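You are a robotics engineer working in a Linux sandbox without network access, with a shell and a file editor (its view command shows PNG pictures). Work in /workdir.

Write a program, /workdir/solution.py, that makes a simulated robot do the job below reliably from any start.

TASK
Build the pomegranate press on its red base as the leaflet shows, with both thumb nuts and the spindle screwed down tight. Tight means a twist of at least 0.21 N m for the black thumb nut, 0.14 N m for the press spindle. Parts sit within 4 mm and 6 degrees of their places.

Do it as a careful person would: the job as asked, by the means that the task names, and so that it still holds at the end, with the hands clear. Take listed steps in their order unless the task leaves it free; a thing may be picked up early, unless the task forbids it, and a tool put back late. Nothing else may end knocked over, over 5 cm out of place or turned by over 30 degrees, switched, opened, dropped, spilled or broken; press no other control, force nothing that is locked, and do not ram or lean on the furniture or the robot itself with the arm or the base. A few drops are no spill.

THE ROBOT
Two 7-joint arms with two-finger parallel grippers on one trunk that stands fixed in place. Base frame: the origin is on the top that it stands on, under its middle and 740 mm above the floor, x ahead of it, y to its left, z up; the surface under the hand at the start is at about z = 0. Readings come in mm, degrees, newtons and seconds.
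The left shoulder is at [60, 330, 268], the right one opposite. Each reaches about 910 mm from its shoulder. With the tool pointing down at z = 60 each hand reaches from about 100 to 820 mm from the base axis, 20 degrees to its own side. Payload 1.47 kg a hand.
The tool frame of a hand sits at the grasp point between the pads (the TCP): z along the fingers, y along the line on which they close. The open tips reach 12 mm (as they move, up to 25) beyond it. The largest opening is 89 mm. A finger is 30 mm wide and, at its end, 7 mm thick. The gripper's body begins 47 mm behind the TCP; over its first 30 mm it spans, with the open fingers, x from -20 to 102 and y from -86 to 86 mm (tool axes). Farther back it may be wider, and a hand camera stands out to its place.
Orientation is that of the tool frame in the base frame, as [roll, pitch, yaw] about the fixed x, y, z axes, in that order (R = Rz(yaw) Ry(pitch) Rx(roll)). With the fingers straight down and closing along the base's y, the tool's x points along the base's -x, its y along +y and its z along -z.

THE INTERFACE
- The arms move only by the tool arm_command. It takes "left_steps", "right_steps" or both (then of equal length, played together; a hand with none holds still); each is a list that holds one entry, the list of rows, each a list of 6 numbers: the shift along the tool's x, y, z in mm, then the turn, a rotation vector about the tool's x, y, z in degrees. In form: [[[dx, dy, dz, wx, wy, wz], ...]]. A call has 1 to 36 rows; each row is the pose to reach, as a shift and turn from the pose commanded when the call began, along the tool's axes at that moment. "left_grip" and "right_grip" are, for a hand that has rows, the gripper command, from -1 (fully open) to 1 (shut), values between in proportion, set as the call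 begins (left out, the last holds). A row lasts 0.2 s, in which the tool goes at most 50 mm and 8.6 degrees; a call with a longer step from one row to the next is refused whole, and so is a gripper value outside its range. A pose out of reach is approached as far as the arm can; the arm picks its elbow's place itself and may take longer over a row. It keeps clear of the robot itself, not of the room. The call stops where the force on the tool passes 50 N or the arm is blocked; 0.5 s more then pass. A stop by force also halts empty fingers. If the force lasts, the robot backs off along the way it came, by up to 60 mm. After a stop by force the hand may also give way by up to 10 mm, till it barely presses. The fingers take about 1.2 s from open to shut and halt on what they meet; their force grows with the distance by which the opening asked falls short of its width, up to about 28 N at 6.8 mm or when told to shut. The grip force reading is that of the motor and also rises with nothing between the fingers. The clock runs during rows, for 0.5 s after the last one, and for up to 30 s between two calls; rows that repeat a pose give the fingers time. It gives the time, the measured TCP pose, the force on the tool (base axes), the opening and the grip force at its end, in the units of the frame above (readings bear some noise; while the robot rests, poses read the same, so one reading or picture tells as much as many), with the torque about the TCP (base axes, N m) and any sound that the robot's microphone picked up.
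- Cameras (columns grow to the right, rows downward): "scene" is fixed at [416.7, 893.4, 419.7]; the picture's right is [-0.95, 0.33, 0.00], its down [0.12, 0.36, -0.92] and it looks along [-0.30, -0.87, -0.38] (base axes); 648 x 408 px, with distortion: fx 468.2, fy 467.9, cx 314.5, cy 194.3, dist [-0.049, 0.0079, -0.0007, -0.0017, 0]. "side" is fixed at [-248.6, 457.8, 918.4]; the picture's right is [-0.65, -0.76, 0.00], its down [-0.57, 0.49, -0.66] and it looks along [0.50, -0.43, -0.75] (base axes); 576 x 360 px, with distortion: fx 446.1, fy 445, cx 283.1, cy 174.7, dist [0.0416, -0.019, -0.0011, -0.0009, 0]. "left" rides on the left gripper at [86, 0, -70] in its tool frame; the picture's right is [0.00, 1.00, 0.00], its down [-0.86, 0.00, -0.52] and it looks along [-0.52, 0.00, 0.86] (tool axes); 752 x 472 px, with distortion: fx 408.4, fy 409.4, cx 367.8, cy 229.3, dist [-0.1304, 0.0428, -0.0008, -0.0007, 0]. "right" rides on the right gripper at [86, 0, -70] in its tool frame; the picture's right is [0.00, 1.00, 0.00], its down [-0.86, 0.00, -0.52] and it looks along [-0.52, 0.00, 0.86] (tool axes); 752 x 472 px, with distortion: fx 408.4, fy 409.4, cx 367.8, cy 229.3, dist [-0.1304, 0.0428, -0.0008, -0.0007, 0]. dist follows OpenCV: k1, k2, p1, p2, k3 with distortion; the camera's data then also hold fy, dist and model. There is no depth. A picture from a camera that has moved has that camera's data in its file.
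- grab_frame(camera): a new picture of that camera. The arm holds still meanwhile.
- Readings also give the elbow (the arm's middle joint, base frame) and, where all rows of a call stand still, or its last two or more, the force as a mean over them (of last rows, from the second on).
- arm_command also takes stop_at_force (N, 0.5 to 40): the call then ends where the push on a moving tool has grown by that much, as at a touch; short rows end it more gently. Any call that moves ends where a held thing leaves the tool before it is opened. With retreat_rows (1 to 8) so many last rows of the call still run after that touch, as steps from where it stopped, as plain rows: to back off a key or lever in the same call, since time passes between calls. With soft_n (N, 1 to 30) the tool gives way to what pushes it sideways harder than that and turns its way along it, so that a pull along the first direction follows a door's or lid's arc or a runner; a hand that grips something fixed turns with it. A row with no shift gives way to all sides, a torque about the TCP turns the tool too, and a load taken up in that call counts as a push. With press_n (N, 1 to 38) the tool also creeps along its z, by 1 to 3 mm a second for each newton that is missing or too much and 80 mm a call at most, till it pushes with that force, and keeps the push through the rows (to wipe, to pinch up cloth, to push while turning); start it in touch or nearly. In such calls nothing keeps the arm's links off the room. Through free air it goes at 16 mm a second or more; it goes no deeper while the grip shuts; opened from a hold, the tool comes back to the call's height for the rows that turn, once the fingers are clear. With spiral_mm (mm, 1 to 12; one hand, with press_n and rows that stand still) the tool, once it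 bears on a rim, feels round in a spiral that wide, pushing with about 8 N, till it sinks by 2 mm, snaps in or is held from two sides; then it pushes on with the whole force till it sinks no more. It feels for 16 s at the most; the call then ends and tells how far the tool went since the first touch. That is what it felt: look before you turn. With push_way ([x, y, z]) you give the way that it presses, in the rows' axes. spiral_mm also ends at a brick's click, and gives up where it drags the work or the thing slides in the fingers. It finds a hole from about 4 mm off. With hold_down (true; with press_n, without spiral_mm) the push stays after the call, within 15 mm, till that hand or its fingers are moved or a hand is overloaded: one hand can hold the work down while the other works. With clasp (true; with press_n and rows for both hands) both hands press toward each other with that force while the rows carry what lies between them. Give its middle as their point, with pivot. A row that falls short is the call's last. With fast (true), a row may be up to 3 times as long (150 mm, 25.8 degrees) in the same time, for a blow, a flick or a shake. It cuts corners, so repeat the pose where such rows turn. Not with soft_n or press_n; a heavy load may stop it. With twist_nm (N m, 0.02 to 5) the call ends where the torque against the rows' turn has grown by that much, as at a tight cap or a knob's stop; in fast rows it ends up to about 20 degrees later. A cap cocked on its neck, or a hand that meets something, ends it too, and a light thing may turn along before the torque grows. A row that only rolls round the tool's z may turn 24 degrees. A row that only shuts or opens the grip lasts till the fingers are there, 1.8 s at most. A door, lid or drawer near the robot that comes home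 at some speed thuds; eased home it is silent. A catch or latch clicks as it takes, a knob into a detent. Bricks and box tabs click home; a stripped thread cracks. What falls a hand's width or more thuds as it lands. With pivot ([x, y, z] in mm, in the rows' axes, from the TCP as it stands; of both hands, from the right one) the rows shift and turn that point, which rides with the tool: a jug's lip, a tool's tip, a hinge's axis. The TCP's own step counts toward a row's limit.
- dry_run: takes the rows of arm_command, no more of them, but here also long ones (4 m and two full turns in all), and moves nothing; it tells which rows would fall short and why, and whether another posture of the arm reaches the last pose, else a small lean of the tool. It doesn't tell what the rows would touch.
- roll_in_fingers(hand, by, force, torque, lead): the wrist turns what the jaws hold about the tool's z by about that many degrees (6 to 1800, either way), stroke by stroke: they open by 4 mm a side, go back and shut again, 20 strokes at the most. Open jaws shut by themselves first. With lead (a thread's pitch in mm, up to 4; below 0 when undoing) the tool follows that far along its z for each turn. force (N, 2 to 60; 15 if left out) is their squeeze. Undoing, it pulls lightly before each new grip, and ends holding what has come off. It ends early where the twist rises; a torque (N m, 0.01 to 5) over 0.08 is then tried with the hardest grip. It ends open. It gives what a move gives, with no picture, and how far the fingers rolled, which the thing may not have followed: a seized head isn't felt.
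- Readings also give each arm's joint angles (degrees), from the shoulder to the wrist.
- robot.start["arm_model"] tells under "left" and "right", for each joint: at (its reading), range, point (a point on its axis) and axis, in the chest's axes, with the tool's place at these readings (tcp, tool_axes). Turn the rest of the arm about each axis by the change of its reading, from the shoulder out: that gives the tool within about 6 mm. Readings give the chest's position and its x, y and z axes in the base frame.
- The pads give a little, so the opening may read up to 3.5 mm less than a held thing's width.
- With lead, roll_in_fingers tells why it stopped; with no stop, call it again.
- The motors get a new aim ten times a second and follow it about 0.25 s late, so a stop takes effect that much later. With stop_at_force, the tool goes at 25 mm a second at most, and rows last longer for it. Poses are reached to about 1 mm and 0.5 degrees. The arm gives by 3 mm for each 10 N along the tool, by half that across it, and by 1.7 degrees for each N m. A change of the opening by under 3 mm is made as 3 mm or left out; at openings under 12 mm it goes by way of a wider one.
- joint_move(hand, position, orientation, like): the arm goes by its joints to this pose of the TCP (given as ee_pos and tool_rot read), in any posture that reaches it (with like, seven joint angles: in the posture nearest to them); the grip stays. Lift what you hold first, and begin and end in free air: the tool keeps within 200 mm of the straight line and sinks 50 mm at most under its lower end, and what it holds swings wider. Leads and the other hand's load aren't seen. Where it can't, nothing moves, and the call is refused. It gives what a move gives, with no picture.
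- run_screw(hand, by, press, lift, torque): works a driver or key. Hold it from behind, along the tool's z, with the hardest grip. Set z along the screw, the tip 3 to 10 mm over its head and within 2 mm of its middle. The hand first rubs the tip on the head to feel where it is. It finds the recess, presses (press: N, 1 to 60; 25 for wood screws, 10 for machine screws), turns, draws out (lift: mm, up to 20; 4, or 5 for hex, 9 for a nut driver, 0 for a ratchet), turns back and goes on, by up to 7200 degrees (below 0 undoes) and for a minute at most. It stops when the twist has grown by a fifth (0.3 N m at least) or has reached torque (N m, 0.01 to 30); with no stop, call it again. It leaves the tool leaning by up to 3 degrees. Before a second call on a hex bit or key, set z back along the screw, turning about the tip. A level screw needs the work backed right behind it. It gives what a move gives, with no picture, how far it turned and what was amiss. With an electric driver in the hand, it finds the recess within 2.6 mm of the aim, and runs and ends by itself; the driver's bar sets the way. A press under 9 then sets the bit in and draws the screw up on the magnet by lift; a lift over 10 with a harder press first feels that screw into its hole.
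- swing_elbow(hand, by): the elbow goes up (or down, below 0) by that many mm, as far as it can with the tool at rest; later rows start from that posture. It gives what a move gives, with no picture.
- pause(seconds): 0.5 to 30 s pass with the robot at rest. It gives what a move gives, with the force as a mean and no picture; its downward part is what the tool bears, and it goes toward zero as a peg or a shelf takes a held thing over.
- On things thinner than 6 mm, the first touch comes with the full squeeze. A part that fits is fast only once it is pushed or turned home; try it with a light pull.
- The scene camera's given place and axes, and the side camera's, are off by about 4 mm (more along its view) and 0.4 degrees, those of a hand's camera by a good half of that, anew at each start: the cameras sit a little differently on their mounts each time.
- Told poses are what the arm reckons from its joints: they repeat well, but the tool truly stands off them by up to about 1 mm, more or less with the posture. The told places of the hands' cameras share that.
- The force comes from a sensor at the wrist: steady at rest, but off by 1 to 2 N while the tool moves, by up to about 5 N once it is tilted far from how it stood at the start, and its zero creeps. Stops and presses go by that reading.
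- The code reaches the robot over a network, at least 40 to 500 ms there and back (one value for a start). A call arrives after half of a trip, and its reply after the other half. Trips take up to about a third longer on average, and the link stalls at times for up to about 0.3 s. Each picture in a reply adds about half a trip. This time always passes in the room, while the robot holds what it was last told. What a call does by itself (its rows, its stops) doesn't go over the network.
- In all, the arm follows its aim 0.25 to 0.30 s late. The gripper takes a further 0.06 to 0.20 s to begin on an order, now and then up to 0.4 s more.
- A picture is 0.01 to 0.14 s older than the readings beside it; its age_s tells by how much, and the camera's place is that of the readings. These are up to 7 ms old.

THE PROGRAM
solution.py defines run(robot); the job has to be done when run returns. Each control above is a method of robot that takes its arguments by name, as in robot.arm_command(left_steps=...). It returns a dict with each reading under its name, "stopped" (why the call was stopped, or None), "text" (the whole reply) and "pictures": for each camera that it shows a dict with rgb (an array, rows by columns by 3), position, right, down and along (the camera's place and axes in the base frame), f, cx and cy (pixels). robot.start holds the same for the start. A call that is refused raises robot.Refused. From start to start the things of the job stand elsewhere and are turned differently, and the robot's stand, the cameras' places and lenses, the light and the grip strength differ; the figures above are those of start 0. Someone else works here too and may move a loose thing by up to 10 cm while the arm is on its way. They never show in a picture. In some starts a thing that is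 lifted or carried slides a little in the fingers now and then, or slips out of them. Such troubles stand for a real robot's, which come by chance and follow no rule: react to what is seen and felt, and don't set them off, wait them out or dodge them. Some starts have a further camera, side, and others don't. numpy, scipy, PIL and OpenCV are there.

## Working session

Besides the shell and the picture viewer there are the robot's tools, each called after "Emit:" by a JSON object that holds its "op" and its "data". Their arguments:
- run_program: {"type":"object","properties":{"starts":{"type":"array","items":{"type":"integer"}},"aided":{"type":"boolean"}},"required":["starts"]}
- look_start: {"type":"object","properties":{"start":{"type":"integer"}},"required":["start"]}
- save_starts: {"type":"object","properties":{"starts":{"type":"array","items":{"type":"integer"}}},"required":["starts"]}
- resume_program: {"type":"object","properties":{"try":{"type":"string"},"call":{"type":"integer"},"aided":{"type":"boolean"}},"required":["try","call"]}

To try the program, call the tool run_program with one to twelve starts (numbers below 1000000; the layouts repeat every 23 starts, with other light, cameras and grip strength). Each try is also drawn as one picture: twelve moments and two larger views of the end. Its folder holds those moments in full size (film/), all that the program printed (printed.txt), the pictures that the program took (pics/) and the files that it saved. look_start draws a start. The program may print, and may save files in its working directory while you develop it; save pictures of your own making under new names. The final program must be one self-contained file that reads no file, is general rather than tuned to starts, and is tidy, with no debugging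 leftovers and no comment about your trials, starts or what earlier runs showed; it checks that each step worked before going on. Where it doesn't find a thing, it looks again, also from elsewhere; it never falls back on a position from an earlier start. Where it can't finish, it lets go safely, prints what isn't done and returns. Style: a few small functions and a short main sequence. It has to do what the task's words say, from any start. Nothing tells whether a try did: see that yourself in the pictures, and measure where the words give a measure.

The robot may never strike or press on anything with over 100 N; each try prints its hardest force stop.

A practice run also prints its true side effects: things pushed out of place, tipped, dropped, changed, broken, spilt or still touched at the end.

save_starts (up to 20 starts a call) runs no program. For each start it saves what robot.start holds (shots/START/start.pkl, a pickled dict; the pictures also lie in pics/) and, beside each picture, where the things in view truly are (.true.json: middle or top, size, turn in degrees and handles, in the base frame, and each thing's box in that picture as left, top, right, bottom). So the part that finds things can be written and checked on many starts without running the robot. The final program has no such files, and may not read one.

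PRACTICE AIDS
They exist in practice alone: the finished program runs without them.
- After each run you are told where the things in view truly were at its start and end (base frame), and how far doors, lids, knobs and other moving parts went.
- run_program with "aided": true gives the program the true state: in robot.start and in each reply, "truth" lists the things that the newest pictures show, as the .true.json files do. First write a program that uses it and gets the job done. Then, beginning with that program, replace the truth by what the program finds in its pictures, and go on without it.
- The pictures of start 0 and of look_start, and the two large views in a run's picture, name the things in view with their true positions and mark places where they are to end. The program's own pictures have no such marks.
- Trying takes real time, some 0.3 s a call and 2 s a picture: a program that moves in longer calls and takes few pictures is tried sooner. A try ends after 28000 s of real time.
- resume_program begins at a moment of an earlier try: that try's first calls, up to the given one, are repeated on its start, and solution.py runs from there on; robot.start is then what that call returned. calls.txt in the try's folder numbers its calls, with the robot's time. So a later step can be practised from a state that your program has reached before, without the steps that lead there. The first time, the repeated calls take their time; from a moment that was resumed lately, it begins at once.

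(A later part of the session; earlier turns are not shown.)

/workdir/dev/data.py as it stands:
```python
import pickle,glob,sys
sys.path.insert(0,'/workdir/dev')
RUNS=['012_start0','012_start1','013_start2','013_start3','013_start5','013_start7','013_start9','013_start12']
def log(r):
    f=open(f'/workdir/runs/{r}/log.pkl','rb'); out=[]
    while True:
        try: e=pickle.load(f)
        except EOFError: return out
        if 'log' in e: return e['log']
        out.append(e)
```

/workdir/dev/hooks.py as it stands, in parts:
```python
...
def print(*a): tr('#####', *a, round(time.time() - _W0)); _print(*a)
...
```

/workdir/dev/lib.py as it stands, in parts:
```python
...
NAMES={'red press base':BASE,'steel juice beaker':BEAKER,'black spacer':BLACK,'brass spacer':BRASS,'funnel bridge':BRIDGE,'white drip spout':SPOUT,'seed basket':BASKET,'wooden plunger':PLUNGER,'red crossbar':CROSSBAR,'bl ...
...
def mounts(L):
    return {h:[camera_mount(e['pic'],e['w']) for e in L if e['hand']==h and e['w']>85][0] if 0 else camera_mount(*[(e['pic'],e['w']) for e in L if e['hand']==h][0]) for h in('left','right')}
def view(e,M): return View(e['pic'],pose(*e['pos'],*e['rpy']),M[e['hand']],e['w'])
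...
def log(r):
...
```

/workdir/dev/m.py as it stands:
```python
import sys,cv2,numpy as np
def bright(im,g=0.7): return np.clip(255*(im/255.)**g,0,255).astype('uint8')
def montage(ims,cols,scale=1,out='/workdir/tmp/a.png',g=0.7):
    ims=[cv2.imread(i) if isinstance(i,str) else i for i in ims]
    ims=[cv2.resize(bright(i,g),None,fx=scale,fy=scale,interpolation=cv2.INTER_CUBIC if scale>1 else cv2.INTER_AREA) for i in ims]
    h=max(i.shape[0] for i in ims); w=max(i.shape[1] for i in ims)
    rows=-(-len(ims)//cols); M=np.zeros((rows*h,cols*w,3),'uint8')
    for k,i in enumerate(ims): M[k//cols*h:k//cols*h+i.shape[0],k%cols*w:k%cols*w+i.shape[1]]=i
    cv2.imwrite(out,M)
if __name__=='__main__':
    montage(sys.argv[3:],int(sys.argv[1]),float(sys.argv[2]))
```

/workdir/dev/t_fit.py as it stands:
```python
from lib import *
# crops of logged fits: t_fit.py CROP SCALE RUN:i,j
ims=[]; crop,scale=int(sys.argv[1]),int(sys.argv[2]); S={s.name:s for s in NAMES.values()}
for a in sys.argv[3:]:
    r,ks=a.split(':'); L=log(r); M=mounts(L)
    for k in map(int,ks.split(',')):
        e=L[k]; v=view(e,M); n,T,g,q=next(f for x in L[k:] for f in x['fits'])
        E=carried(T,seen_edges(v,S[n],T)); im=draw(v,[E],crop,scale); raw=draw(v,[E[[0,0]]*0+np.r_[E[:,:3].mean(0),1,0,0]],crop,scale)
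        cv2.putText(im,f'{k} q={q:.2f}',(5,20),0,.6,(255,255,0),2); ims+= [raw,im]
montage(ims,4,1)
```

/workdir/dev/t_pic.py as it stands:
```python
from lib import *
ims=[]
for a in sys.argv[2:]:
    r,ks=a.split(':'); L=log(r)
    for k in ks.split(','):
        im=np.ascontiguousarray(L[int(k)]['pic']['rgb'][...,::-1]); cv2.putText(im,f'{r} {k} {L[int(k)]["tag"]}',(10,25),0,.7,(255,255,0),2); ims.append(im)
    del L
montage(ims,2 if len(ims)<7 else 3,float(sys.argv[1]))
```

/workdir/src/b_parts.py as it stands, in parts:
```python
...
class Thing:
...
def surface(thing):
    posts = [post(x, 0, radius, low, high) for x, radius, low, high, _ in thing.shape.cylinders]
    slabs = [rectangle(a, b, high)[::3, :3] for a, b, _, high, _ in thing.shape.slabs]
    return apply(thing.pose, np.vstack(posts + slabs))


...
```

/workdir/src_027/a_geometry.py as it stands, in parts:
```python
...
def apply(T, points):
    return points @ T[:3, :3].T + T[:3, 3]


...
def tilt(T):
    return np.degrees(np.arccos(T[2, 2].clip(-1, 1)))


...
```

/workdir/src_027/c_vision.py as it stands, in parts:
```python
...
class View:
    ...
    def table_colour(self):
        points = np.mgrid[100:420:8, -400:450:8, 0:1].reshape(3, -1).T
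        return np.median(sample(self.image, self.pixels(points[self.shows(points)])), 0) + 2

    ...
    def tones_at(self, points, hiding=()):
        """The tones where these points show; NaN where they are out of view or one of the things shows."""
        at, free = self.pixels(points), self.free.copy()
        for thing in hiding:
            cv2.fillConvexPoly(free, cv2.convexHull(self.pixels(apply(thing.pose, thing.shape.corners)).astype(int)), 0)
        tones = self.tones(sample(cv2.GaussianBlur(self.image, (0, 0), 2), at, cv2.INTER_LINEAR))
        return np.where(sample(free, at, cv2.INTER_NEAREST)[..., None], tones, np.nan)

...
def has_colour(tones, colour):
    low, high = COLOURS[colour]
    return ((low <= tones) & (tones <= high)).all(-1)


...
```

View /workdir/tmp/a.png

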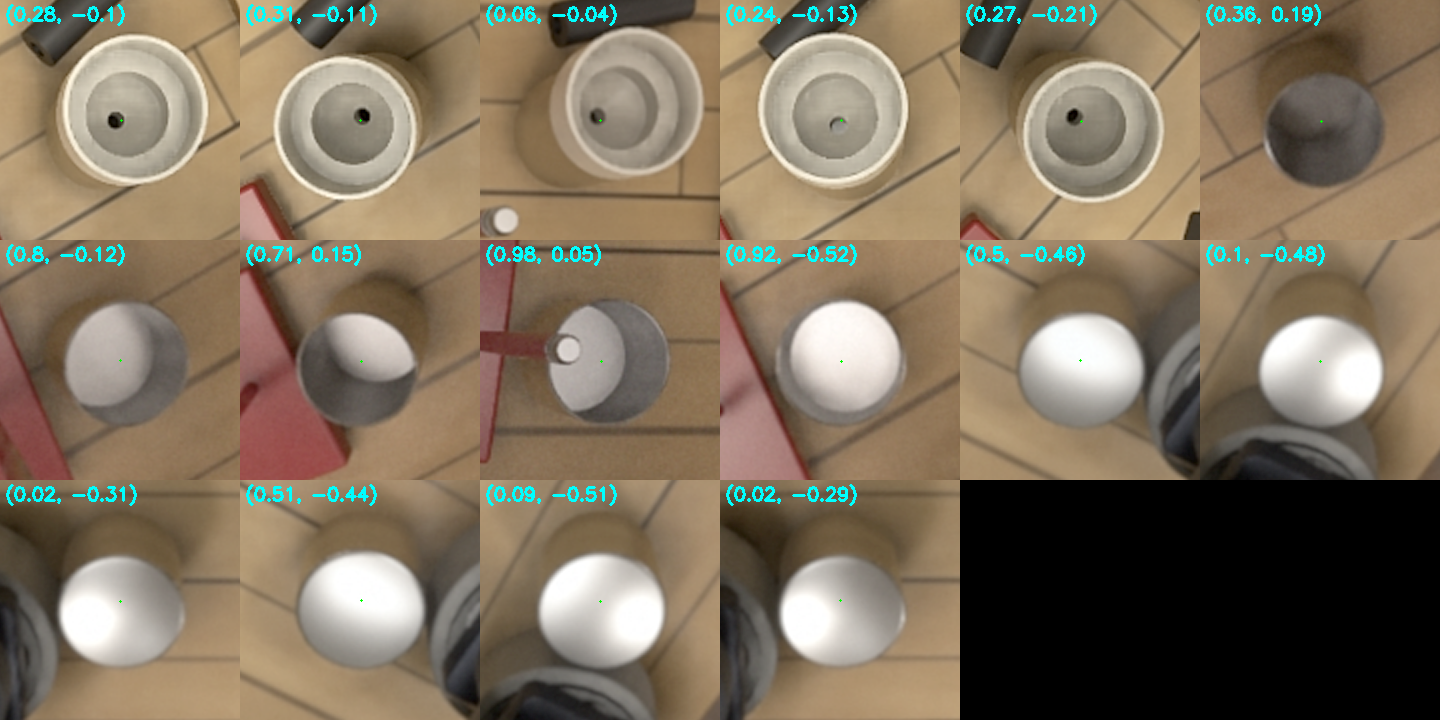

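```bash
cd /workdir/dev; cat > t_fp.py <<'E'
from lib import *
S={s.name:s for s in NAMES.values()}
out=[]
for r in sys.argv[1:]:
    L=log(r); M=mounts(L); W={h:view(next(e for e in L if e['hand']==h),M).table_colour() for h in M}
    def V(e):
        v=view(e,M); v.wood=W[e['hand']]; return v
    first=[V(e) for e in L[:7]]; seen=[]
    for k,e in enumerate(L):
        if not e['tag'].startswith('look_round') or not e['fits'] or not e['truth']: continue
        n,T,g,q=e['fits'][-1]; sh=S[n]; j=k
        while k-j<2 and L[j-1]['tag'].startswith('look_round') and not L[j-1]['fits']: j-=1
        c=apply(T,np.array([0,0,sh.height/2]))
        ts=[t for x in L[j:k+1] for t in x['truth'] if NAMES.get(t['name']) is sh]
        t=min(ts,key=lambda t:norm(c-t['centre'])) if ts else None
        d=norm(c-t['centre']) if t else 999
        if any(norm(c-s[0])<8 and abs(s[1]-q)<.04 for s in seen): continue
        seen.append((c,q))
        vs=[V(x) for x in L[j:k+1]]
        P=surface(Thing(sh,T)); P=(c+.7*(P-c))[None]
        now=np.array([v.tones_at(P) for v in vs]); before=np.array([v.tones_at(P) for v in first])
        ok=np.isfinite(now[...,0])
        col=(has_colour(now,sh.colour)|has_colour(now,sh.sides or sh.colour)).sum()/max(ok.sum(),1)
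        gaps=np.fmin.reduce(norm((now[:,None]-before)*(1,1,.25),axis=4),1)
        ch=(gaps>.13).sum()/max(np.isfinite(gaps).sum(),1)
        out.append((n,d<9,q,col,ch))
        print(f'{r}:{j} {n:14s} {"TRUE " if d<9 else "false"} q={q:.2f} col={col:.2f} changed={ch:.2f} d={d:.0f}',c.round(),f'tilt {tilt(T):.0f}',t and t['tilt'],flush=True)
    del L
E
time python3 t_fp.py $(cd ../runs; ls -d 027* 026* 025* 2>/dev/null) > ../tmp/fp.txt; sort -k2,4 ../tmp/fp.txt | cut -c1-130
```

```text
026_start0:61 black spacer   TRUE  q=0.88 col=0.78 changed=1.00 d=1 [391. -51.  10.] tilt 90 90
026_start0:72 black spacer   TRUE  q=0.96 col=0.22 changed=1.00 d=1 [245. -80.  33.] tilt 0 180
026_start2:75 black spacer   TRUE  q=0.89 col=0.94 changed=1.00 d=1 [326. 161.   9.] tilt 90 90
026_start2:85 black spacer   TRUE  q=0.80 col=0.23 changed=0.99 d=0 [239. -80.  33.] tilt 0 180
026_start2:98 black spacer   TRUE  q=0.97 col=0.23 changed=1.00 d=1 [239. -80.  33.] tilt 0 180
026_start5:175 black spacer   TRUE  q=0.67 col=0.75 changed=1.00 d=1 [ 407. -106.    9.] tilt 90 90
026_start5:185 black spacer   TRUE  q=0.68 col=0.21 changed=0.98 d=2 [357.  -1.  32.] tilt 1 180
026_start9:122 black spacer   TRUE  q=0.87 col=0.82 changed=1.00 d=1 [ 445. -139.   10.] tilt 90 90
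026_start9:144 black spacer   TRUE  q=0.93 col=0.24 changed=1.00 d=1 [199. -80.  32.] tilt 0 180
026_start9:95 black spacer   TRUE  q=0.78 col=0.78 changed=0.92 d=0 [ 445. -138.   10.] tilt 90 90
027_start10:119 black spacer   TRUE  q=0.91 col=0.32 changed=0.91 d=0 [ 463. -279.   50.] tilt 34 34
027_start10:133 black spacer   TRUE  q=0.89 col=0.22 changed=1.00 d=0 [ 458. -270.   42.] tilt 0 0
026_start0:109 black spacer   false q=0.34 col=0.36 changed=0.43 d=267 [354. 163.   6.] tilt 90 180
026_start0:82 black spacer   false q=0.45 col=0.58 changed=0.62 d=276 [358. 173.  35.] tilt 22 180
026_start0:85 black spacer   false q=0.45 col=0.00 changed=0.06 d=401 [114. 300.  49.] tilt 15 180
026_start0:87 black spacer   false q=0.50 col=0.66 changed=0.40 d=252 [ -0. -21.  36.] tilt 62 180
026_start0:97 black spacer   false q=0.48 col=0.62 changed=0.45 d=290 [358. 188.  35.] tilt 24 180
026_start2:95 black spacer   false q=0.43 col=0.54 changed=0.95 d=256 [271. 174.  47.] tilt 26 180
026_start9:106 black spacer   false q=0.31 col=0.54 changed=0.61 d=251 [ 149. -122.   34.] tilt 17 0
026_start9:92 black spacer   false q=0.35 col=0.24 changed=0.36 d=263 [ 151. -100.    2.] tilt 90 0
026_start5:207 brass spacer   TRUE  q=0.48 col=1.00 changed=1.00 d=6 [ 407. -209.   10.] tilt 90 90
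026_start5:210 brass spacer   TRUE  q=0.55 col=1.00 changed=1.00 d=6 [ 407. -210.   10.] tilt 90 90
026_start9:190 brass spacer   TRUE  q=0.69 col=0.98 changed=1.00 d=0 [ 392. -316.   16.] tilt 90 90
026_start9:200 brass spacer   TRUE  q=0.86 col=0.99 changed=1.00 d=1 [280. -79.  38.] tilt 0 180
027_start12:101 brass spacer   TRUE  q=0.87 col=0.99 changed=1.00 d=1 [160. -80.  39.] tilt 0 0
027_start12:91 brass spacer   TRUE  q=0.63 col=1.00 changed=1.00 d=1 [ 463. -117.    8.] tilt 90 90
027_start3:107 brass spacer   TRUE  q=0.84 col=0.99 changed=1.00 d=0 [ 459. -175.   48.] tilt 0 0
026_start0:134 brass spacer   false q=0.36 col=0.00 changed=0.00 d=316 [320. 153.  27.] tilt 90 90
026_start9:165 brass spacer   false q=0.52 col=0.94 changed=0.94 d=12 [ 390. -313.    4.] tilt 90 90
027_start18:111 crossbar       TRUE  q=0.68 col=0.97 changed=0.61 d=1 [275. 283.   6.] tilt 0 0
027_start11:106 crossbar       TRUE  q=0.71 col=1.00 changed=0.90 d=1 [319. 312.  18.] tilt 8 172
027_start6:215 crossbar       TRUE  q=0.73 col=1.00 changed=1.00 d=4 [325. 210.   3.] tilt 0 180
027_start6:104 crossbar       TRUE  q=0.77 col=1.00 changed=1.00 d=3 [325. 210.   4.] tilt 0 180
027_start10:256 drip spout     TRUE  q=0.73 col=0.98 changed=0.96 d=0 [ 394. -185.   25.] tilt 61 62
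027_start10:350 drip spout     TRUE  q=0.68 col=1.00 changed=1.00 d=1 [266.  50.  22.] tilt 180 180
027_start12:53 drip spout     TRUE  q=0.75 col=0.81 changed=1.00 d=1 [359. -35.  20.] tilt 47 47
027_start18:57 drip spout     TRUE  q=0.72 col=0.94 changed=1.00 d=2 [ 277. -122.   19.] tilt 48 47
027_start4:51 drip spout     TRUE  q=0.94 col=0.99 changed=1.00 d=2 [ 318. -147.   21.] tilt 0 0
027_start10:292 drip spout     false q=0.29 col=0.42 changed=0.50 d=788 [351. 602.  29.] tilt 0 62
027_start10:332 drip spout     false q=0.33 col=0.36 changed=0.52 d=794 [346. 606.  43.] tilt 180 62
027_start11:42 funnel bridge  TRUE  q=0.82 col=0.84 changed=0.23 d=0 [313. 385.  18.] tilt 0 0
027_start3:41 funnel bridge  TRUE  q=0.75 col=0.84 changed=0.52 d=1 [231. 430.  18.] tilt 0 0
027_start7:42 funnel bridge  TRUE  q=0.79 col=0.83 changed=0.77 d=1 [346. 298.  13.] tilt 13 13
027_start7:56 funnel bridge  TRUE  q=0.85 col=0.84 changed=0.73 d=1 [351. 301.   5.] tilt 0 0
026_start0:39 juice beaker   TRUE  q=0.67 col=0.83 changed=0.87 d=0 [ 201. -199.   26.] tilt 0 0
026_start2:38 juice beaker   TRUE  q=0.69 col=0.84 changed=0.42 d=1 [  51. -232.   26.] tilt 0 0
026_start2:53 juice beaker   TRUE  q=0.68 col=0.83 changed=0.88 d=1 [ 108. -147.   25.] tilt 0 0
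026_start5:126 juice beaker   TRUE  q=0.50 col=0.85 changed=0.92 d=1 [ 126. -142.   25.] tilt 0 0
026_start5:141 juice beaker   TRUE  q=0.69 col=0.89 changed=0.97 d=2 [347.  -1.  26.] tilt 90 90
026_start5:153 juice beaker   TRUE  q=0.58 col=0.83 changed=0.94 d=2 [ 160. -160.   25.] tilt 0 0
026_start9:70 juice beaker   TRUE  q=0.68 col=0.80 changed=0.99 d=1 [  -3. -178.   27.] tilt 90 90
027_start10:18 juice beaker   TRUE  q=0.50 col=0.80 changed=0.93 d=2 [ 23. -79.  24.] tilt 178 180
027_start10:38 juice beaker   TRUE  q=0.45 col=0.81 changed=0.93 d=2 [ 24. -79.  24.] tilt 180 180
027_start8:19 juice beaker   TRUE  q=0.61 col=0.84 changed=0.90 d=1 [ 159. -109.   25.] tilt 0 0
026_start9:67 juice beaker   false q=0.32 col=0.19 changed=0.29 d=183 [ 166. -106.   35.] tilt 107 90
027_start10:21 juice beaker   false q=0.32 col=0.00 changed=0.00 d=526 [ 38. 447.  32.] tilt 95 180
027_start10:32 juice beaker   false q=0.32 col=0.44 changed=0.74 d=813 [478. 595.  44.] tilt 180 180
027_start10:35 juice beaker   false q=0.44 col=0.73 changed=0.38 d=673 [360. 503.  31.] tilt 161 180
027_start10:41 juice beaker   false q=0.36 col=0.49 changed=0.63 d=804 [466. 591.  43.] tilt 169 180
027_start13:242 plunger        TRUE  q=0.61 col=0.67 changed=0.92 d=1 [213. 146.  37.] tilt 180 180
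027_start8:83 plunger        TRUE  q=0.64 col=0.14 changed=1.00 d=2 [ 78. 242.  19.] tilt 111 110
027_start13:83 plunger        TRUE  q=0.65 col=0.65 changed=0.96 d=1 [213. 147.  37.] tilt 175 180
027_start1:64 plunger        false q=0.17 col=0.34 changed=0.93 d=342 [253. 105.  41.] tilt 119 0
027_start1:258 plunger        false q=0.29 col=0.39 changed=0.74 d=380 [290.  40.  15.] tilt 180 0
027_start1:174 plunger        false q=0.30 col=0.07 changed=1.00 d=592 [278. 546.  39.] tilt 180 0
027_start1:194 plunger        false q=0.30 col=0.00 changed=0.08 d=375 [ 64. 424.  33.] tilt 116 0
027_start1:100 plunger        false q=0.32 col=0.00 changed=0.00 d=364 [ 26. 428.  28.] tilt 115 0
027_start1:70 plunger        false q=0.33 col=0.62 changed=0.59 d=375 [284.  34.  18.] tilt 136 0
027_start8:171 plunger        false q=0.35 col=0.10 changed=0.96 d=184 [247. 171.  13.] tilt 0 110
027_start1:132 plunger        false q=0.36 col=0.21 changed=0.98 d=361 [262. 167.  46.] tilt 100 0
027_start1:158 plunger        false q=0.36 col=0.47 changed=0.89 d=382 [293.  89.  37.] tilt 94 0
027_start1:223 plunger        false q=0.36 col=0.21 changed=0.62 d=612 [281. 571.  30.] tilt 114 0
027_start8:229 plunger        false q=0.36 col=0.20 changed=0.98 d=187 [251. 172.  27.] tilt 31 110
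027_start13:105 plunger        false q=0.37 col=0.00 changed=0.01 d=323 [ 60. 430.  36.] tilt 121 180
027_start1:126 plunger        false q=0.37 col=0.15 changed=0.71 d=627 [285. 586.  37.] tilt 90 0
027_start1:145 plunger        false q=0.37 col=0.00 changed=0.00 d=362 [ 28. 425.  33.] tilt 114 0
027_start1:113 plunger        false q=0.38 col=0.38 changed=0.71 d=384 [293.  42.  39.] tilt 94 0
027_start1:97 plunger        false q=0.38 col=0.00 changed=0.00 d=380 [ 60. 431.  43.] tilt 121 0
027_start13:172 plunger        false q=0.39 col=0.00 changed=0.00 d=337 [ 22. 423.  31.] tilt 106 180
027_start1:297 plunger        false q=0.39 col=0.58 changed=0.81 d=398 [295. 186.  42.] tilt 95 0
027_start1:80 plunger        false q=0.39 col=0.14 changed=0.61 d=607 [286. 560.  18.] tilt 137 0
027_start8:105 plunger        false q=0.39 col=0.00 changed=0.01 d=187 [ 61. 427.  40.] tilt 121 110
027_start8:108 plunger        false q=0.39 col=0.00 changed=0.00 d=196 [ 60. 436.  38.] tilt 120 110
027_start8:146 plunger        false q=0.39 col=0.00 changed=0.00 d=190 [ 23. 424.  19.] tilt 105 110
027_start8:185 plunger        false q=0.39 col=0.00 changed=0.00 d=187 [ 63. 428.  32.] tilt 121 110
027_start8:111 plunger        false q=0.40 col=0.26 changed=0.97 d=197 [221. 109.  41.] tilt 166 110
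027_start8:191 plunger        false q=0.41 col=0.27 changed=0.60 d=222 [279. 153.  44.] tilt 121 110
027_start1:103 plunger        false q=0.42 col=0.23 changed=0.95 d=362 [262. 167.  45.] tilt 100 0
027_start1:197 plunger        false q=0.43 col=0.44 changed=0.83 d=398 [294. 191.  35.] tilt 94 0
027_start1:207 plunger        false q=0.43 col=0.35 changed=0.70 d=389 [298.  41.  43.] tilt 118 0
027_start1:261 plunger        false q=0.43 col=0.52 changed=0.85 d=401 [295. 194.  51.] tilt 95 0
027_start1:129 plunger        false q=0.44 col=0.06 changed=0.51 d=676 [569. 239.  41.] tilt 116 0
027_start1:83 plunger        false q=0.44 col=0.06 changed=0.39 d=677 [571. 237.  29.] tilt 115 0
027_start1:210 plunger        false q=0.45 col=0.61 changed=0.89 d=406 [299. 203.  40.] tilt 118 0
027_start1:274 plunger        false q=0.46 col=0.07 changed=0.38 d=668 [563. 230.  46.] tilt 115 0
027_start1:67 plunger        false q=0.46 col=0.56 changed=0.91 d=403 [301. 185.  32.] tilt 84 0
027_start8:267 plunger        false q=0.48 col=0.17 changed=0.94 d=218 [224.  83.  43.] tilt 28 110
027_start1:246 plunger        false q=0.49 col=0.42 changed=0.94 d=405 [301. 194.  33.] tilt 84 0
027_start1:280 plunger        false q=0.49 col=0.41 changed=0.61 d=562 [464. -24.  29.] tilt 104 0
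027_start1:161 plunger        false q=0.51 col=0.53 changed=0.84 d=398 [301. 162.  38.] tilt 84 0
027_start1:229 plunger        false q=0.52 col=0.12 changed=0.68 d=300 [208.  33.  19.] tilt 106 0
027_start1:86 plunger        false q=0.59 col=0.20 changed=0.90 d=325 [212. 205.  34.] tilt 105 0
027_start1:264 plunger        false q=0.60 col=0.16 changed=0.73 d=517 [ 326. -228.   23.] tilt 168 0
027_start1:116 plunger        false q=0.61 col=0.18 changed=0.86 d=520 [ 326. -233.   31.] tilt 165 0
027_start13:61 seed basket    TRUE  q=0.71 col=0.72 changed=0.83 d=1 [133.  17.  24.] tilt 0 0
027_start20:57 seed basket    TRUE  q=0.67 col=0.83 changed=0.92 d=2 [130.  15.  24.] tilt 0 0
027_start3:69 seed basket    TRUE  q=0.78 col=0.82 changed=0.87 d=0 [139.  -3.  25.] tilt 0 0
027_start6:59 seed basket    TRUE  q=0.75 col=0.81 changed=0.84 d=1 [117. -39.  25.] tilt 0 0
027_start20:178 spindle        TRUE  q=0.37 col=0.48 changed=0.71 d=3 [ 491. -175.    8.] tilt 90 92
027_start20:138 spindle        TRUE  q=0.39 col=0.46 changed=0.36 d=3 [ 466. -162.   11.] tilt 84 85
027_start7:174 spindle        TRUE  q=0.60 col=0.49 changed=0.97 d=1 [ 248. -109.   10.] tilt 90 94
027_start7:185 spindle        TRUE  q=0.73 col=0.20 changed=1.00 d=1 [256.  90. 201.] tilt 0 0
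027_start20:141 spindle        false q=0.24 col=0.00 changed=0.96 d=170 [ 324. -250.   44.] tilt 0 85
027_start7:171 spindle        false q=0.28 col=0.31 changed=0.18 d=797 [452. 660.  55.] tilt 0 94
027_start20:257 spindle        false q=0.36 col=0.37 changed=0.12 d=837 [459. 660.  47.] tilt 0 92
027_start20:260 spindle        false q=0.38 col=0.01 changed=0.07 d=27 [ 482. -154.   25.] tilt 60 92
027_start20:241 spindle        false q=0.39 col=0.04 changed=0.40 d=80 [ 539. -123.   47.] tilt 100 92
027_start20:320 spindle        false q=0.39 col=0.08 changed=0.83 d=110 [460. -71.  31.] tilt 22 92
027_start20:181 spindle        false q=0.40 col=0.13 changed=0.92 d=102 [461. -80.  30.] tilt 0 92
027_start20:200 spindle        false q=0.40 col=0.03 changed=0.36 d=70 [ 541. -127.   21.] tilt 67 92
027_start20:184 spindle        false q=0.41 col=0.08 changed=0.88 d=98 [471. -86.  44.] tilt 0 92
027_start20:298 spindle        false q=0.41 col=0.40 changed=0.10 d=839 [459. 663.  46.] tilt 0 92
027_start20:279 spindle        false q=0.44 col=0.08 changed=0.83 d=109 [461. -72.  29.] tilt 17 92
027_start20:135 spindle        false q=0.45 col=0.33 changed=0.04 d=825 [457. 663.  45.] tilt 7 85
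027_start20:144 spindle        false q=0.50 col=0.00 changed=0.75 d=318 [286.  96.  64.] tilt 6 85
027_start20:159 spindle        false q=0.61 col=0.88 changed=0.93 d=77 [ 533. -159.   52.] tilt 27 85
026_start0:19 thumb nut      TRUE  q=0.85 col=0.90 changed=1.00 d=1 [356. 183.   9.] tilt 0 0
026_start2:19 thumb nut      TRUE  q=0.83 col=0.86 changed=1.00 d=2 [283. 165.  29.] tilt 0 0
026_start5:106 thumb nut      TRUE  q=0.57 col=0.61 changed=1.00 d=1 [199. -80.  14.] tilt 90 90
026_start5:19 thumb nut      TRUE  q=0.69 col=0.70 changed=0.96 d=3 [323. 177.  12.] tilt 90 90
026_start5:42 thumb nut      TRUE  q=0.51 col=0.63 changed=1.00 d=2 [280. -76.  14.] tilt 90 90
026_start5:62 thumb nut      TRUE  q=0.61 col=0.86 changed=1.00 d=1 [237. -79.   8.] tilt 180 180
026_start5:72 thumb nut      TRUE  q=0.54 col=0.65 changed=1.00 d=1 [240. -81.  15.] tilt 90 90
026_start9:16 thumb nut      TRUE  q=0.83 col=0.93 changed=1.00 d=1 [369. 111.  10.] tilt 0 0
026_start9:30 thumb nut      TRUE  q=0.73 col=0.90 changed=1.00 d=1 [371.  40.  10.] tilt 180 180
026_start9:40 thumb nut      TRUE  q=0.75 col=0.66 changed=1.00 d=1 [ 159. -119.   14.] tilt 90 90
026_start9:50 thumb nut      TRUE  q=0.83 col=0.87 changed=1.00 d=1 [ 159. -120.    9.] tilt 0 0
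real	0m25.300s
user	0m21.635s
sys	0m2.633s
```

```bash
cd /workdir; d=runs/027_start6; n=$(grep -n 'DROP crossbar' $d/trace.txt | cut -d: -f1); sed -n "$n,\$p" $d/trace.txt | grep -E '#####|^==|stopped|fit examine|fit take' | head -30 | cut -c1-260; cd dev; python3 t_fit.py 130 1 027_start6:104,105,106 027_start11:106,107,108 027_start18:111,112,113 027_start7:42 027_start7:56,57
```

```text
##### DROP crossbar 0.52 [283.  159.5 233.3]
##### crossbar: carrying it was stopped 1901
    fit examine<seek crossbar q=0.77 [325.2 209.7  -2.6] yaw 142.1 tilt 0.3 moved [-4.8  4.7 -2.6] [  0.2   0.4 142.1] true-> [-0.3  1.3  2.6] tilt 180 yaw -38.0
==  crossbar right grasp yaw 0 lean 0 goal yaw 0 STRAY from [325.3 209.7   4.4] tilt 0 hand 0 -> [255.7  87.5 172. ] tilt 0 hand 0 pad [20.  0. 15.]
  take<run t=1140.4 r [310.3 222.7 123.1] 142.2 w 35.5 F [0.2, 0.8, 0.0] M [-0.02, 0.0, -0.05] [53, 33, 16, 90, -10, 59, 110] stopped in row 5 (right hand): the force on the tool changed by as much as was asked; the commanded pose now lies on the row's line, a
##### crossbar: something is in the way of the hand 2417
    fit examine<seek crossbar q=0.78 [325.2 209.9  -2.7] yaw -37.8 tilt 0.4 moved [-9.8 14.9 -2.7] [ -0.4  -0.  -37.8] true-> [-0.2  1.1  2.7] tilt 180 yaw -38.0
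==  crossbar right grasp yaw 0 lean 0 goal yaw 0 STRAY from [325.2 209.9   4.3] tilt 0 hand 0 -> [256.2  87.5 172. ] tilt 0 hand 0 pad [-20.   0.  15.]
    fit take<run crossbar q=0.75 [324.4 210.6  -1.2] yaw -37.9 tilt 0.4 moved [-0.8  0.7  1.5] [-0. -0. -0.] true-> [0.6 0.4 1.2] tilt 180 yaw -38.0
    fit take<run crossbar q=0.74 [324.2 210.9  -1. ] yaw -37.8 tilt 0.4 moved [-0.1  0.4  0.1] [ 0.  -0.   0.1] true-> [0.7 0.  1. ] tilt 180 yaw -38.0
  take<run t=1286.5 r [308.  223.7  56.3] -37.7 w 35.1 F [-0.1, 1.3, 1.0] M [-0.11, 0.01, -0.07] [51, 40, 19, 91, -15, 52, -67] stopped in row 1 (right hand): the force on the tool changed by as much as was asked; the commanded pose now lies on the row's line,
##### crossbar: something is in the way of the hand 2700
    fit examine<seek crossbar q=0.76 [325.3 209.6  -3.4] yaw 142.2 tilt 0.0 moved [-4.7  9.6 -3.4] [ -0.    0.  142.2] true-> [-0.3  1.4  3.4] tilt 180 yaw -38.0
==  crossbar left grasp yaw 0 lean 0 goal yaw 0 STRAY from [325.3 209.6   3.6] tilt 0 hand 0 -> [256.2  87.3 172. ] tilt 0 hand 0 pad [20.  0. 15.]
  take<run t=1421.3 l [309.8 222.2 129.6] 142.1 w 35.5 F [0.9, -0.2, 0.7] M [0.02, 0.14, -0.01] [23, -32, 1, 164, 1, 49, -15] stopped in row 5 (left hand): the force on the tool changed by as much as was asked; the commanded pose now lies on the row's line, as
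##### crossbar: something is in the way of the hand 2948
    fit examine<seek crossbar q=0.79 [325.4 209.4  -2.1] yaw 142.2 tilt 0.3 moved [ 0.4  4.4 -2.1] [  0.    0.4 142.2] true-> [-0.5  1.6  2.1] tilt 180 yaw -38.0
==  crossbar right grasp yaw 0 lean 0 goal yaw 0 STRAY from [325.5 209.4   4.9] tilt 0 hand 0 -> [255.7  87.4 172. ] tilt 0 hand 0 pad [-36.   0.  15.]
    fit take<run crossbar q=0.75 [323.2 211.7  -0.9] yaw 142.3 tilt 0.3 moved [-2.2  2.3  1.2] [-0.   0.   0.1] true-> [ 1.8 -0.7  0.9] tilt 180 yaw -38.0
    fit take<run crossbar q=0.74 [323.5 211.3  -0.7] yaw 142.3 tilt 0.3 moved [ 0.3 -0.4  0.3] [ 0. -0. -0.] true-> [ 1.5 -0.3  0.7] tilt 180 yaw -38.0
  take<run t=1562.8 r [352.4 189.5  42.6] 142.2 w 35.5 F [0.2, 0.4, 0.1] M [-0.06, 0.03, -0.01] [48, 38, 15, 96, -12, 47, 106] stopped in row 1 (right hand): the force on the tool changed by as much as was asked; the commanded pose now lies on the row's line, 
##### crossbar: something is in the way of the hand 3222
    fit examine<seek crossbar q=0.78 [325.2 209.7  -3.1] yaw 142.2 tilt 0.4 moved [-9.8 14.7 -3.1] [  0.    0.5 142.2] true-> [-0.2  1.3  3.1] tilt 180 yaw -38.0
==  crossbar right grasp yaw 180 lean 0 goal yaw 180 STRAY from [325.2 209.7   3.9] tilt 0 hand 0 -> [256.1  87.4 172. ] tilt 0 hand 0 pad [-36.   0.  15.]
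    fit take<run crossbar q=0.70 [324.3 210.7  -1.2] yaw 142.1 tilt 0.4 moved [-0.9  1.   1.9] [ 0.  0. -0.] true-> [0.7 0.3 1.2] tilt 180 yaw -38.0
    fit take<run crossbar q=0.71 [323.8 211.   -0.4] yaw 142.2 tilt 0.4 moved [-0.4  0.3  0.8] [-0.   0.   0.1] true-> [ 1.2 -0.   0.4] tilt 180 yaw -38.0
  take<run t=1712.4 r [352.2 189.4  42.1] -37.8 w 35.5 F [-0.8, -0.1, 2.2] M [-0.01, 0.0, -0.01] [47, 39, 16, 96, -14, 48, -73] stopped in row 1 (right hand): the force on the tool changed by as much as was asked; the commanded pose now lies on the row's line,
##### crossbar: something is in the way of the hand 3661
    fit examine<seek crossbar q=0.76 [325.2 209.8  -3.1] yaw 142.2 tilt 0.0 moved [-4.8  9.8 -3.1] [ -0.    0.  142.2] true-> [-0.2  1.2  3.1] tilt 180 yaw -38.0
==  crossbar left grasp yaw 0 lean 0 goal yaw 180 STRAY from [325.2 209.8   3.9] tilt 0 hand 0 -> [256.   87.5 172. ] tilt 0 hand 0 pad [-36.   0.  15.]
```

View /workdir/tmp/a.png

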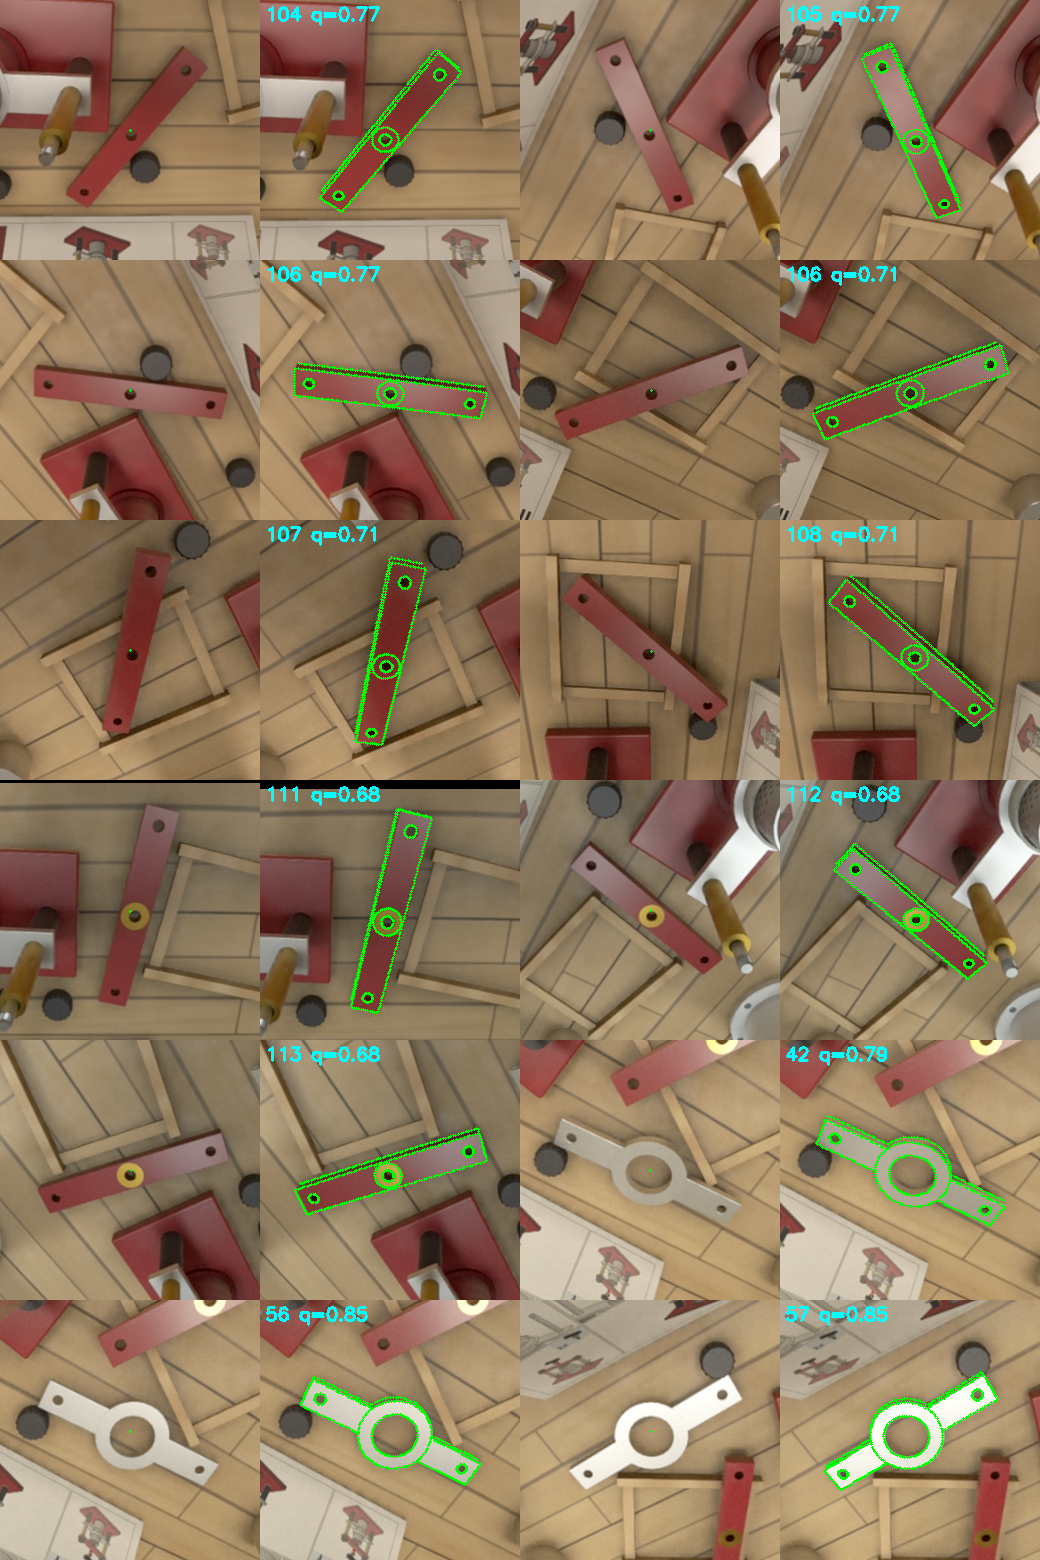

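```bash
cd /workdir; for s in 8:plunger 13:plunger 20:spindle; do d=runs/027_start${s%:*}; n=$(grep -n "DROP ${s#*:}" $d/trace.txt | cut -d: -f1); echo $d; sed -n "$n,\$p" $d/trace.txt | grep -E '#####|^==|stopped|fit take' | head -16 | cut -c1-250; done; cat dev/t_plan2.py dev/t_plan.py; cat dev/x_inject.py dev/x_full.py dev/x_drop.py dev/x_smoke.py
```

```text
runs/027_start8
##### DROP plunger 0.49 [188.2 108.  229.6]
##### plunger: carrying it was stopped 1370
==  plunger left grasp yaw 30 lean 100 goal yaw -24 RIGHTING from [ 77.9 241.7  18.7] tilt 111 hand 29 -> [368.5 -25.3  27.4] tilt 90 hand 10 pad [-6.9 -4.  27.6]
##### plunger: something is in the way of the hand 1659
==  plunger left grasp yaw -165 lean 90 goal yaw 177 RIGHTING from [ 77.8 241.9  18.1] tilt 111 hand 28 -> [357.  -56.7  27.4] tilt 90 hand 0 pad [-7.7 -2.1 27.6]
  take<run t=940.5 l [ 98.3 225.7 292.5] 153.9 w 41.2 F [1.5, -1.5, 2.2] M [0.08, 0.0, -0.06] [27, -56, 25, 144, 9, 116, 16] stopped in row 1 (left hand): the force on the tool changed by as much as was asked; the commanded pose now lies on the row's
##### plunger: something is in the way of the hand 2066
##### plunger: it is not in sight 2745
==  plunger left grasp yaw 15 lean 90 goal yaw 76 RIGHTING from [ 77.8 242.2  18.1] tilt 111 hand 27 -> [344.  -34.2  27.4] tilt 90 hand 0 pad [-7.7 -2.1 27.6]
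##### plunger: something is in the way of the hand 3020
==  plunger left grasp yaw -165 lean 90 goal yaw 177 RIGHTING from [ 77.9 242.   18.5] tilt 111 hand 27 -> [357.  -56.7  27.4] tilt 90 hand 0 pad [-7.7 -2.1 27.6]
  take<run t=1343.4 l [ 98.5 227.4 293.2] 154.7 w 41.6 F [3.0, 0.1, 1.4] M [-0.05, 0.02, -0.04] [28, -57, 23, 144, 9, 116, 17] stopped in row 1 (left hand): the force on the tool changed by as much as was asked; the commanded pose now lies on the row
##### plunger: something is in the way of the hand 3264
==  plunger left grasp yaw 30 lean 110 goal yaw -24 RIGHTING from [ 77.7 242.1  18.3] tilt 111 hand 27 -> [368.5 -25.3  27.4] tilt 90 hand 20 pad [-6.9 -4.  32.3]
##### plunger: something is in the way of the hand 4201
==  plunger left grasp yaw -165 lean 90 goal yaw 176 RIGHTING from [ 77.8 241.9  18.8] tilt 111 hand 27 -> [357.  -56.7  27.4] tilt 90 hand 0 pad [-7.7 -2.1 27.6]
runs/027_start13
##### DROP plunger 0.59 [234.2 127.6 230.1]
##### plunger: carrying it was stopped 1543
==  plunger left grasp yaw 150 lean 120 goal yaw 131 RIGHTING from [213.2 146.8  37.1] tilt 175 hand 61 -> [333.  -69.1  27.4] tilt 90 hand 30 pad [ 6.9 -4.  32.3]
  take<run t=801.2 l [233.8 154.  145.3] 17.3 w 41.1 F [1.4, 1.5, -1.9] M [-0.1, 0.15, 0.03] [16, 7, 2, 136, 28, 94, -156] stopped in row 5 (left hand): the force on the tool changed by as much as was asked; the commanded pose now lies on the row's l
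##### plunger: something is in the way of the hand 1838
==  plunger left grasp yaw -15 lean 120 goal yaw -129 RIGHTING from [213.6 146.8  37.3] tilt 175 hand 58 -> [213.  -90.9  27.4] tilt 90 hand 30 pad [-7.7  2.1 32.3]
  take<run t=927.7 l [233.9 153.1 147.3] 15.1 w 40.8 F [0.3, 0.1, -1.0] M [-0.04, 0.06, 0.03] [18, 6, 1, 135, 26, 93, -155] stopped in row 5 (left hand): the force on the tool changed by as much as was asked; the commanded pose now lies on the row's 
##### plunger: something is in the way of the hand 2328
##### plunger: there is no room for the hand 2716
##### plunger: there is no room for the hand 2980
##### plunger: there is no room for the hand 3210
##### plunger: there is no room for the hand 3891
==  plunger left grasp yaw -15 lean 120 goal yaw -129 RIGHTING from [213.5 146.6  37.3] tilt 175 hand 59 -> [213.  -90.9  27.4] tilt 90 hand 30 pad [-7.7  2.1 32.3]
  take<run t=1514.2 l [233.4 152.8 147.5] 15.0 w 40.8 F [0.6, -0.3, -0.5] M [0.01, 0.06, 0.0] [19, 6, 0, 135, 26, 94, -155] stopped in row 5 (left hand): the force on the tool changed by as much as was asked; the commanded pose now lies on the row's 
##### plunger: something is in the way of the hand 4313
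##### plunger: there is no room for the hand 4712
runs/027_start20
##### DROP spindle 0.27 [ 377.8 -201.   229.8]
##### spindle: carrying it was stopped 2802
==  spindle right grasp yaw 90 lean 6 goal yaw 20 STRAY from [286.2  96.   64.2] tilt 6 hand 12 -> [233.3 112.3 159. ] tilt 0 hand 6 pad [ 0.  0. 59.]
    fit take<run spindle q=0.15 [281.6  96.3  31.2] yaw 90.1 tilt 6.5 moved [-1.  -0.6  0.1] [0.  0.1 1.1] true-> [ 180.8 -257.5  -50.3] tilt 85 yaw 129.0
##### spindle: it is not where it was 4386
==  spindle right grasp yaw -90 lean 20 goal yaw 70 RIGHTING from [ 533.1 -158.7   51.8] tilt 27 hand 45 -> [233.5 112.3 167.8] tilt 0 hand 20 pad [ 0.  0. 46.]
  take<run t=1891.0 r [ 520.5 -152.2  176.3] 171.8 w 74.0 F [-1.5, -2.1, 1.7] M [0.16, -0.04, 0.08] [27, -1, 4, 137, -70, 38, 89] stopped in row 4 (right hand): the force on the tool changed by as much as was asked; the commanded pose now lies on the
##### spindle: something is in the way of the hand 5251
  jump<look_round t=1944.1 r [ 550.7 -161.4  300.3] 149.4 w 88.3 F [-1.1, -1.6, -0.2] M [0.22, -0.09, -0.07] [19, 8, 0, 96, 0, 77, 50] stopped in row 3 (right hand): the force on the tool passed its limit at 50 N (the readings are from after the stop
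##### spindle: the right arm did not get where it was sent 5326
##### spindle: it is not in sight 6611
##### spindle: it is not in sight 7420
  jump<look_round t=2437.3 r [ 550.5 -161.7  299.5] 149.4 w 88.3 F [-0.8, -1.6, -0.1] M [0.24, -0.04, -0.04] [19, 8, 0, 96, 0, 76, 50] stopped in row 3 (right hand): the force on the tool passed its limit at 50 N (the readings are from after the stop
##### spindle: the right arm did not get where it was sent 7482
##### spindle: it is not in sight 8277
##### spindle: it is not in sight 8794
from t_plan import *
rng=np.random.default_rng(int(sys.argv[1]))
CASES=[(1,90,0,(380,-90)),(7,90,0,(330,0)),(7,90,0,(350,-130)),(10,90,0,(340,190)),(10,180,0,(350,130)),(0,90,0,(220,-150)),(4,180,0,(260,-120)),(4,48,0,(300,-100)),(5,90,0,(120,90)),(6,110,0,(130,150)),(12,94,0,(330,-80)),(9,0,0,(260,240)),(3,0,0,(300,300)),(3,0,0,(250,-60))]
for k,tip,spin,(x,y) in CASES:
    b=bench_of(int(sys.argv[1]))
    for st in STEPS[:k+1]:
        if not b.parts(st.shape): p=Thing(st.shape,pose())
        else: p=min(b.parts(st.shape),key=lambda t:apart(t.pose,b.seat(st))); b.loose.remove(p)
        if st is not STEPS[k]: p.pose=b.seat(st); b.built.append(p)
    st=STEPS[k]; yaw=rng.uniform(0,360) if st.shape not in BARS else 10
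    p=Thing(st.shape,pose(x,y)@st.shape.lying(pose(pitch=tip,yaw=yaw)@pose(yaw=90 if st.shape is SPINDLE else 0)),True)
    out=f'{st.shape.name} {tip} yaw {yaw:.0f}:'
    for n in range(3):
        t0=time.time(); b.loose.append(p); b.note_leaflet(); b.loose.remove(p)
        try: P=best_plan(b,st,p)
        except Trouble as t: out+=' NONE'; break
        W=b.base.pose@P.site; pad=(P.grasp@pads(st.width))[:3,3]
        out+=f" | {P.arm.side[0]} s{P.score:.0f} hand {180-tilt(p.pose@P.grasp):.0f}->{180-tilt(W@P.grasp):.0f} pad {np.hypot(*pad[:2]):.0f},{pad[2]:.0f} to {W[:3,3].astype(int)} tilt {tilt(W):.0f} {time.time()-t0:.0f}s"
        if P.step is st: break
        if st.shape is not SPINDLE: W=raised(W,-5)
        p=Thing(st.shape,W@st.shape.flip if st.shape in REVERSIBLE and tilt(W)>90 else W,True)
    print(out,flush=True)
from lib import *
import json,time
def truth(s):
    T={}
    for f in glob.glob(f'/workdir/shots/{s}/pics/*.true.json'):
        for t in json.load(open(f))['things']: T[t['name'],tuple(t['centre'])]=t
    return list(T.values())
def bench_of(s):
    class Rb: start=pickle.load(open(f'/workdir/shots/{s}/start.pkl','rb'))
    b=Bench(Rb); ts=[Thing(NAMES[t['name']],tpose(t)) for t in truth(s) if t['name'] in NAMES]
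    b.base=[t for t in ts if t.shape is BASE][0]; b.loose=[t for t in ts if t.shape is not BASE]
    if heading(b.base.pose)>0: b.base.pose=b.base.pose@pose(yaw=180)
    b.note_leaflet(); b.homes=[replace(t) for t in b.loose]; return b
def one(s):
    b=bench_of(s); out=[]
    for st in STEPS:
        if not b.parts(st.shape): out.append(st.shape.name[:5]+' ?'); continue
        p=min(b.parts(st.shape),key=lambda t:apart(t.pose,b.seat(st))); b.loose.remove(p)
        try:
            P=best_plan(b,st,p); sc,g,a=P.score,P.grasp,P.arm; b.inspector=a
            out.append(f"{st.shape.name.split()[-1][:2]} {a.side[0]}{round(tilt(g@pose(pitch=180)))}:{sc:.0f}"+(f"({(g@pads(st.width))[0,3]:.0f})" if abs((g@pads(st.width))[0,3])>1 else '')+('!' if sc<0 else ''))
        except Trouble: out.append(st.shape.name[:5]+' NONE')
        p.pose=b.seat(st); b.built.append(p)
    print(s,b.base.pose[:2,3],round(heading(b.base.pose)),' '.join(out),flush=True)
if __name__=='__main__':
    for s in map(int,sys.argv[1:]): one(s)

# ======== injected drops
_lift, _carry = Job.lift, Job.carry
PENDING = []; RNG = [None]
class Skip(Exception): pass
def lift(self):
    step = next((s for s in PENDING if s is self.step), None)
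    if step is None: return _lift(self)
    PENDING.remove(step); arm = self.arm; u = RNG[0].uniform(-.25, .6)
    if u > 0: _lift(self)
    else:
        arm.move(raised(arm.aim, 35), step=10); arm.move(at_height(arm.aim, self.top + u * 500))
    if u > 0:
        way = next(arm.arcs(at_height(self.bench.base.pose @ self.site @ self.grasp, self.top))); k = int(u * len(way))
        if k: arm.follow(way[:k])
        arm.follow(way[k:k + 3], **{f'{arm.side}_grip': -1.})
    arm.grip(89)
    tr('#####', 'DROP', step.shape.name, round(u, 2), (arm.pose @ self.held)[:3, 3]); _print('DROP', step.shape.name)
    arm.grip(0)
    raise Trouble('carrying it was stopped')
Job.lift = lift
def seed(robot):
    RNG[0] = np.random.default_rng(int(robot.start['pictures']['left']['rgb'].astype(np.int64).sum()))

_run0 = _run
def _run(robot):
    seed(robot); D = {(433.9, -329.7, 326.6): (3, 12), (462.2, -18.1, 353.4): (4, 9), (462.7, 7.1, 339.7): (5, 12), (386.4, -65.4, 282.7): (6, 10), (388.4, 51.2, 354.3): (3, 8), (460.9, -36.0, 249.6): (4, 12), (383.1, -75.8, 294.7): (5, 9), (384.8, -74.4, 338.4): (6, 11), (461.8, -32.1, 312.2): (2, 12), (455.6, -79.0, 269.5): (3, 9), (462.8, -16.3, 259.5): (4, 7), (462.8, 12.8, 275.4): (5, 6)}
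    PENDING.extend(STEPS[i] for i in D[min(D, key=lambda p: norm(np.subtract(p, robot.start['right_ee_pos'])))])
    _run0(robot)

def _run(robot):
    bench = Bench(robot); bench.survey()
    rng = np.random.default_rng(int(abs(robot.start['right_ee_pos'][0] * 1000 + bench.base.pose[0, 3] * 1e4)))
    order = [STEPS[i] for i in (0, 4, 5, 6, 1, 7, 12, 10, 3, 9)]
    for step in order:
        try:
            job = Job(bench, step); arm = job.arm
            bench.use(arm); job.take()
            arm.move(raised(arm.aim, 35), step=10)
            u = rng.uniform(-.25, 1)
            arm.move(at_height(arm.aim, job.top if u > 0 else job.top + u * 600))
            if u > 0:
                place = at_height(bench.seat(step), 0) @ pose(yaw=job.yaw)
                way = next(arm.arcs(at_height(place @ job.grasp, job.top))); k = int(u * len(way))
                if k: arm.follow(way[:k])
                arm.follow(way[k:k + 4], **{f'{arm.side}_grip': -1.})
            tr('DROP', step.shape.name, round(u, 2), (arm.pose @ job.held)[:3, 3])
            job.release()
        except Trouble as t:
            print(step.shape.name, t); job.held = None; job.release()
    for k in range(2):
        for arm in bench.arms[::-1]:
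            bench.use(arm)
            for x, y, yaw in SURVEY[arm.side]:
                arm.jump(pointing_down(x + SURVEY_SHIFTS[k + 1][0], y + SURVEY_SHIFTS[k + 1][1], 300, yaw, 25)); arm.look()
def carry(self):
    if self.step.shape in (NUT, BRASS, PLUNGER) and not self.righting: raise Skip(self)
    _carry(self)
Job.carry = carry
def _run(robot):
    seed(robot); bench = Bench(robot)
    for i in 10, 0, 1, 7:
        step = STEPS[i]; PENDING.append(step)
        try:
            if fit_part(bench, step): bench.todo.remove(step); print(step.shape.name, 'in place')
            else: print(step.shape.name, 'FAILED')
        except Skip as s:
            job = s.args[0]; print(step.shape.name, 'ready'); job.put_back(); job.part.stray = False; bench.loose.append(job.part)
            bench.todo = [t for t in bench.todo if t.shape is not step.shape]
```

```bash
cd /workdir/dev; python3 t_pic.py 0.7 027_start8:83,84 027_start13:83,84 027_start20:138,139,178,179
```

```text
(no output)
```

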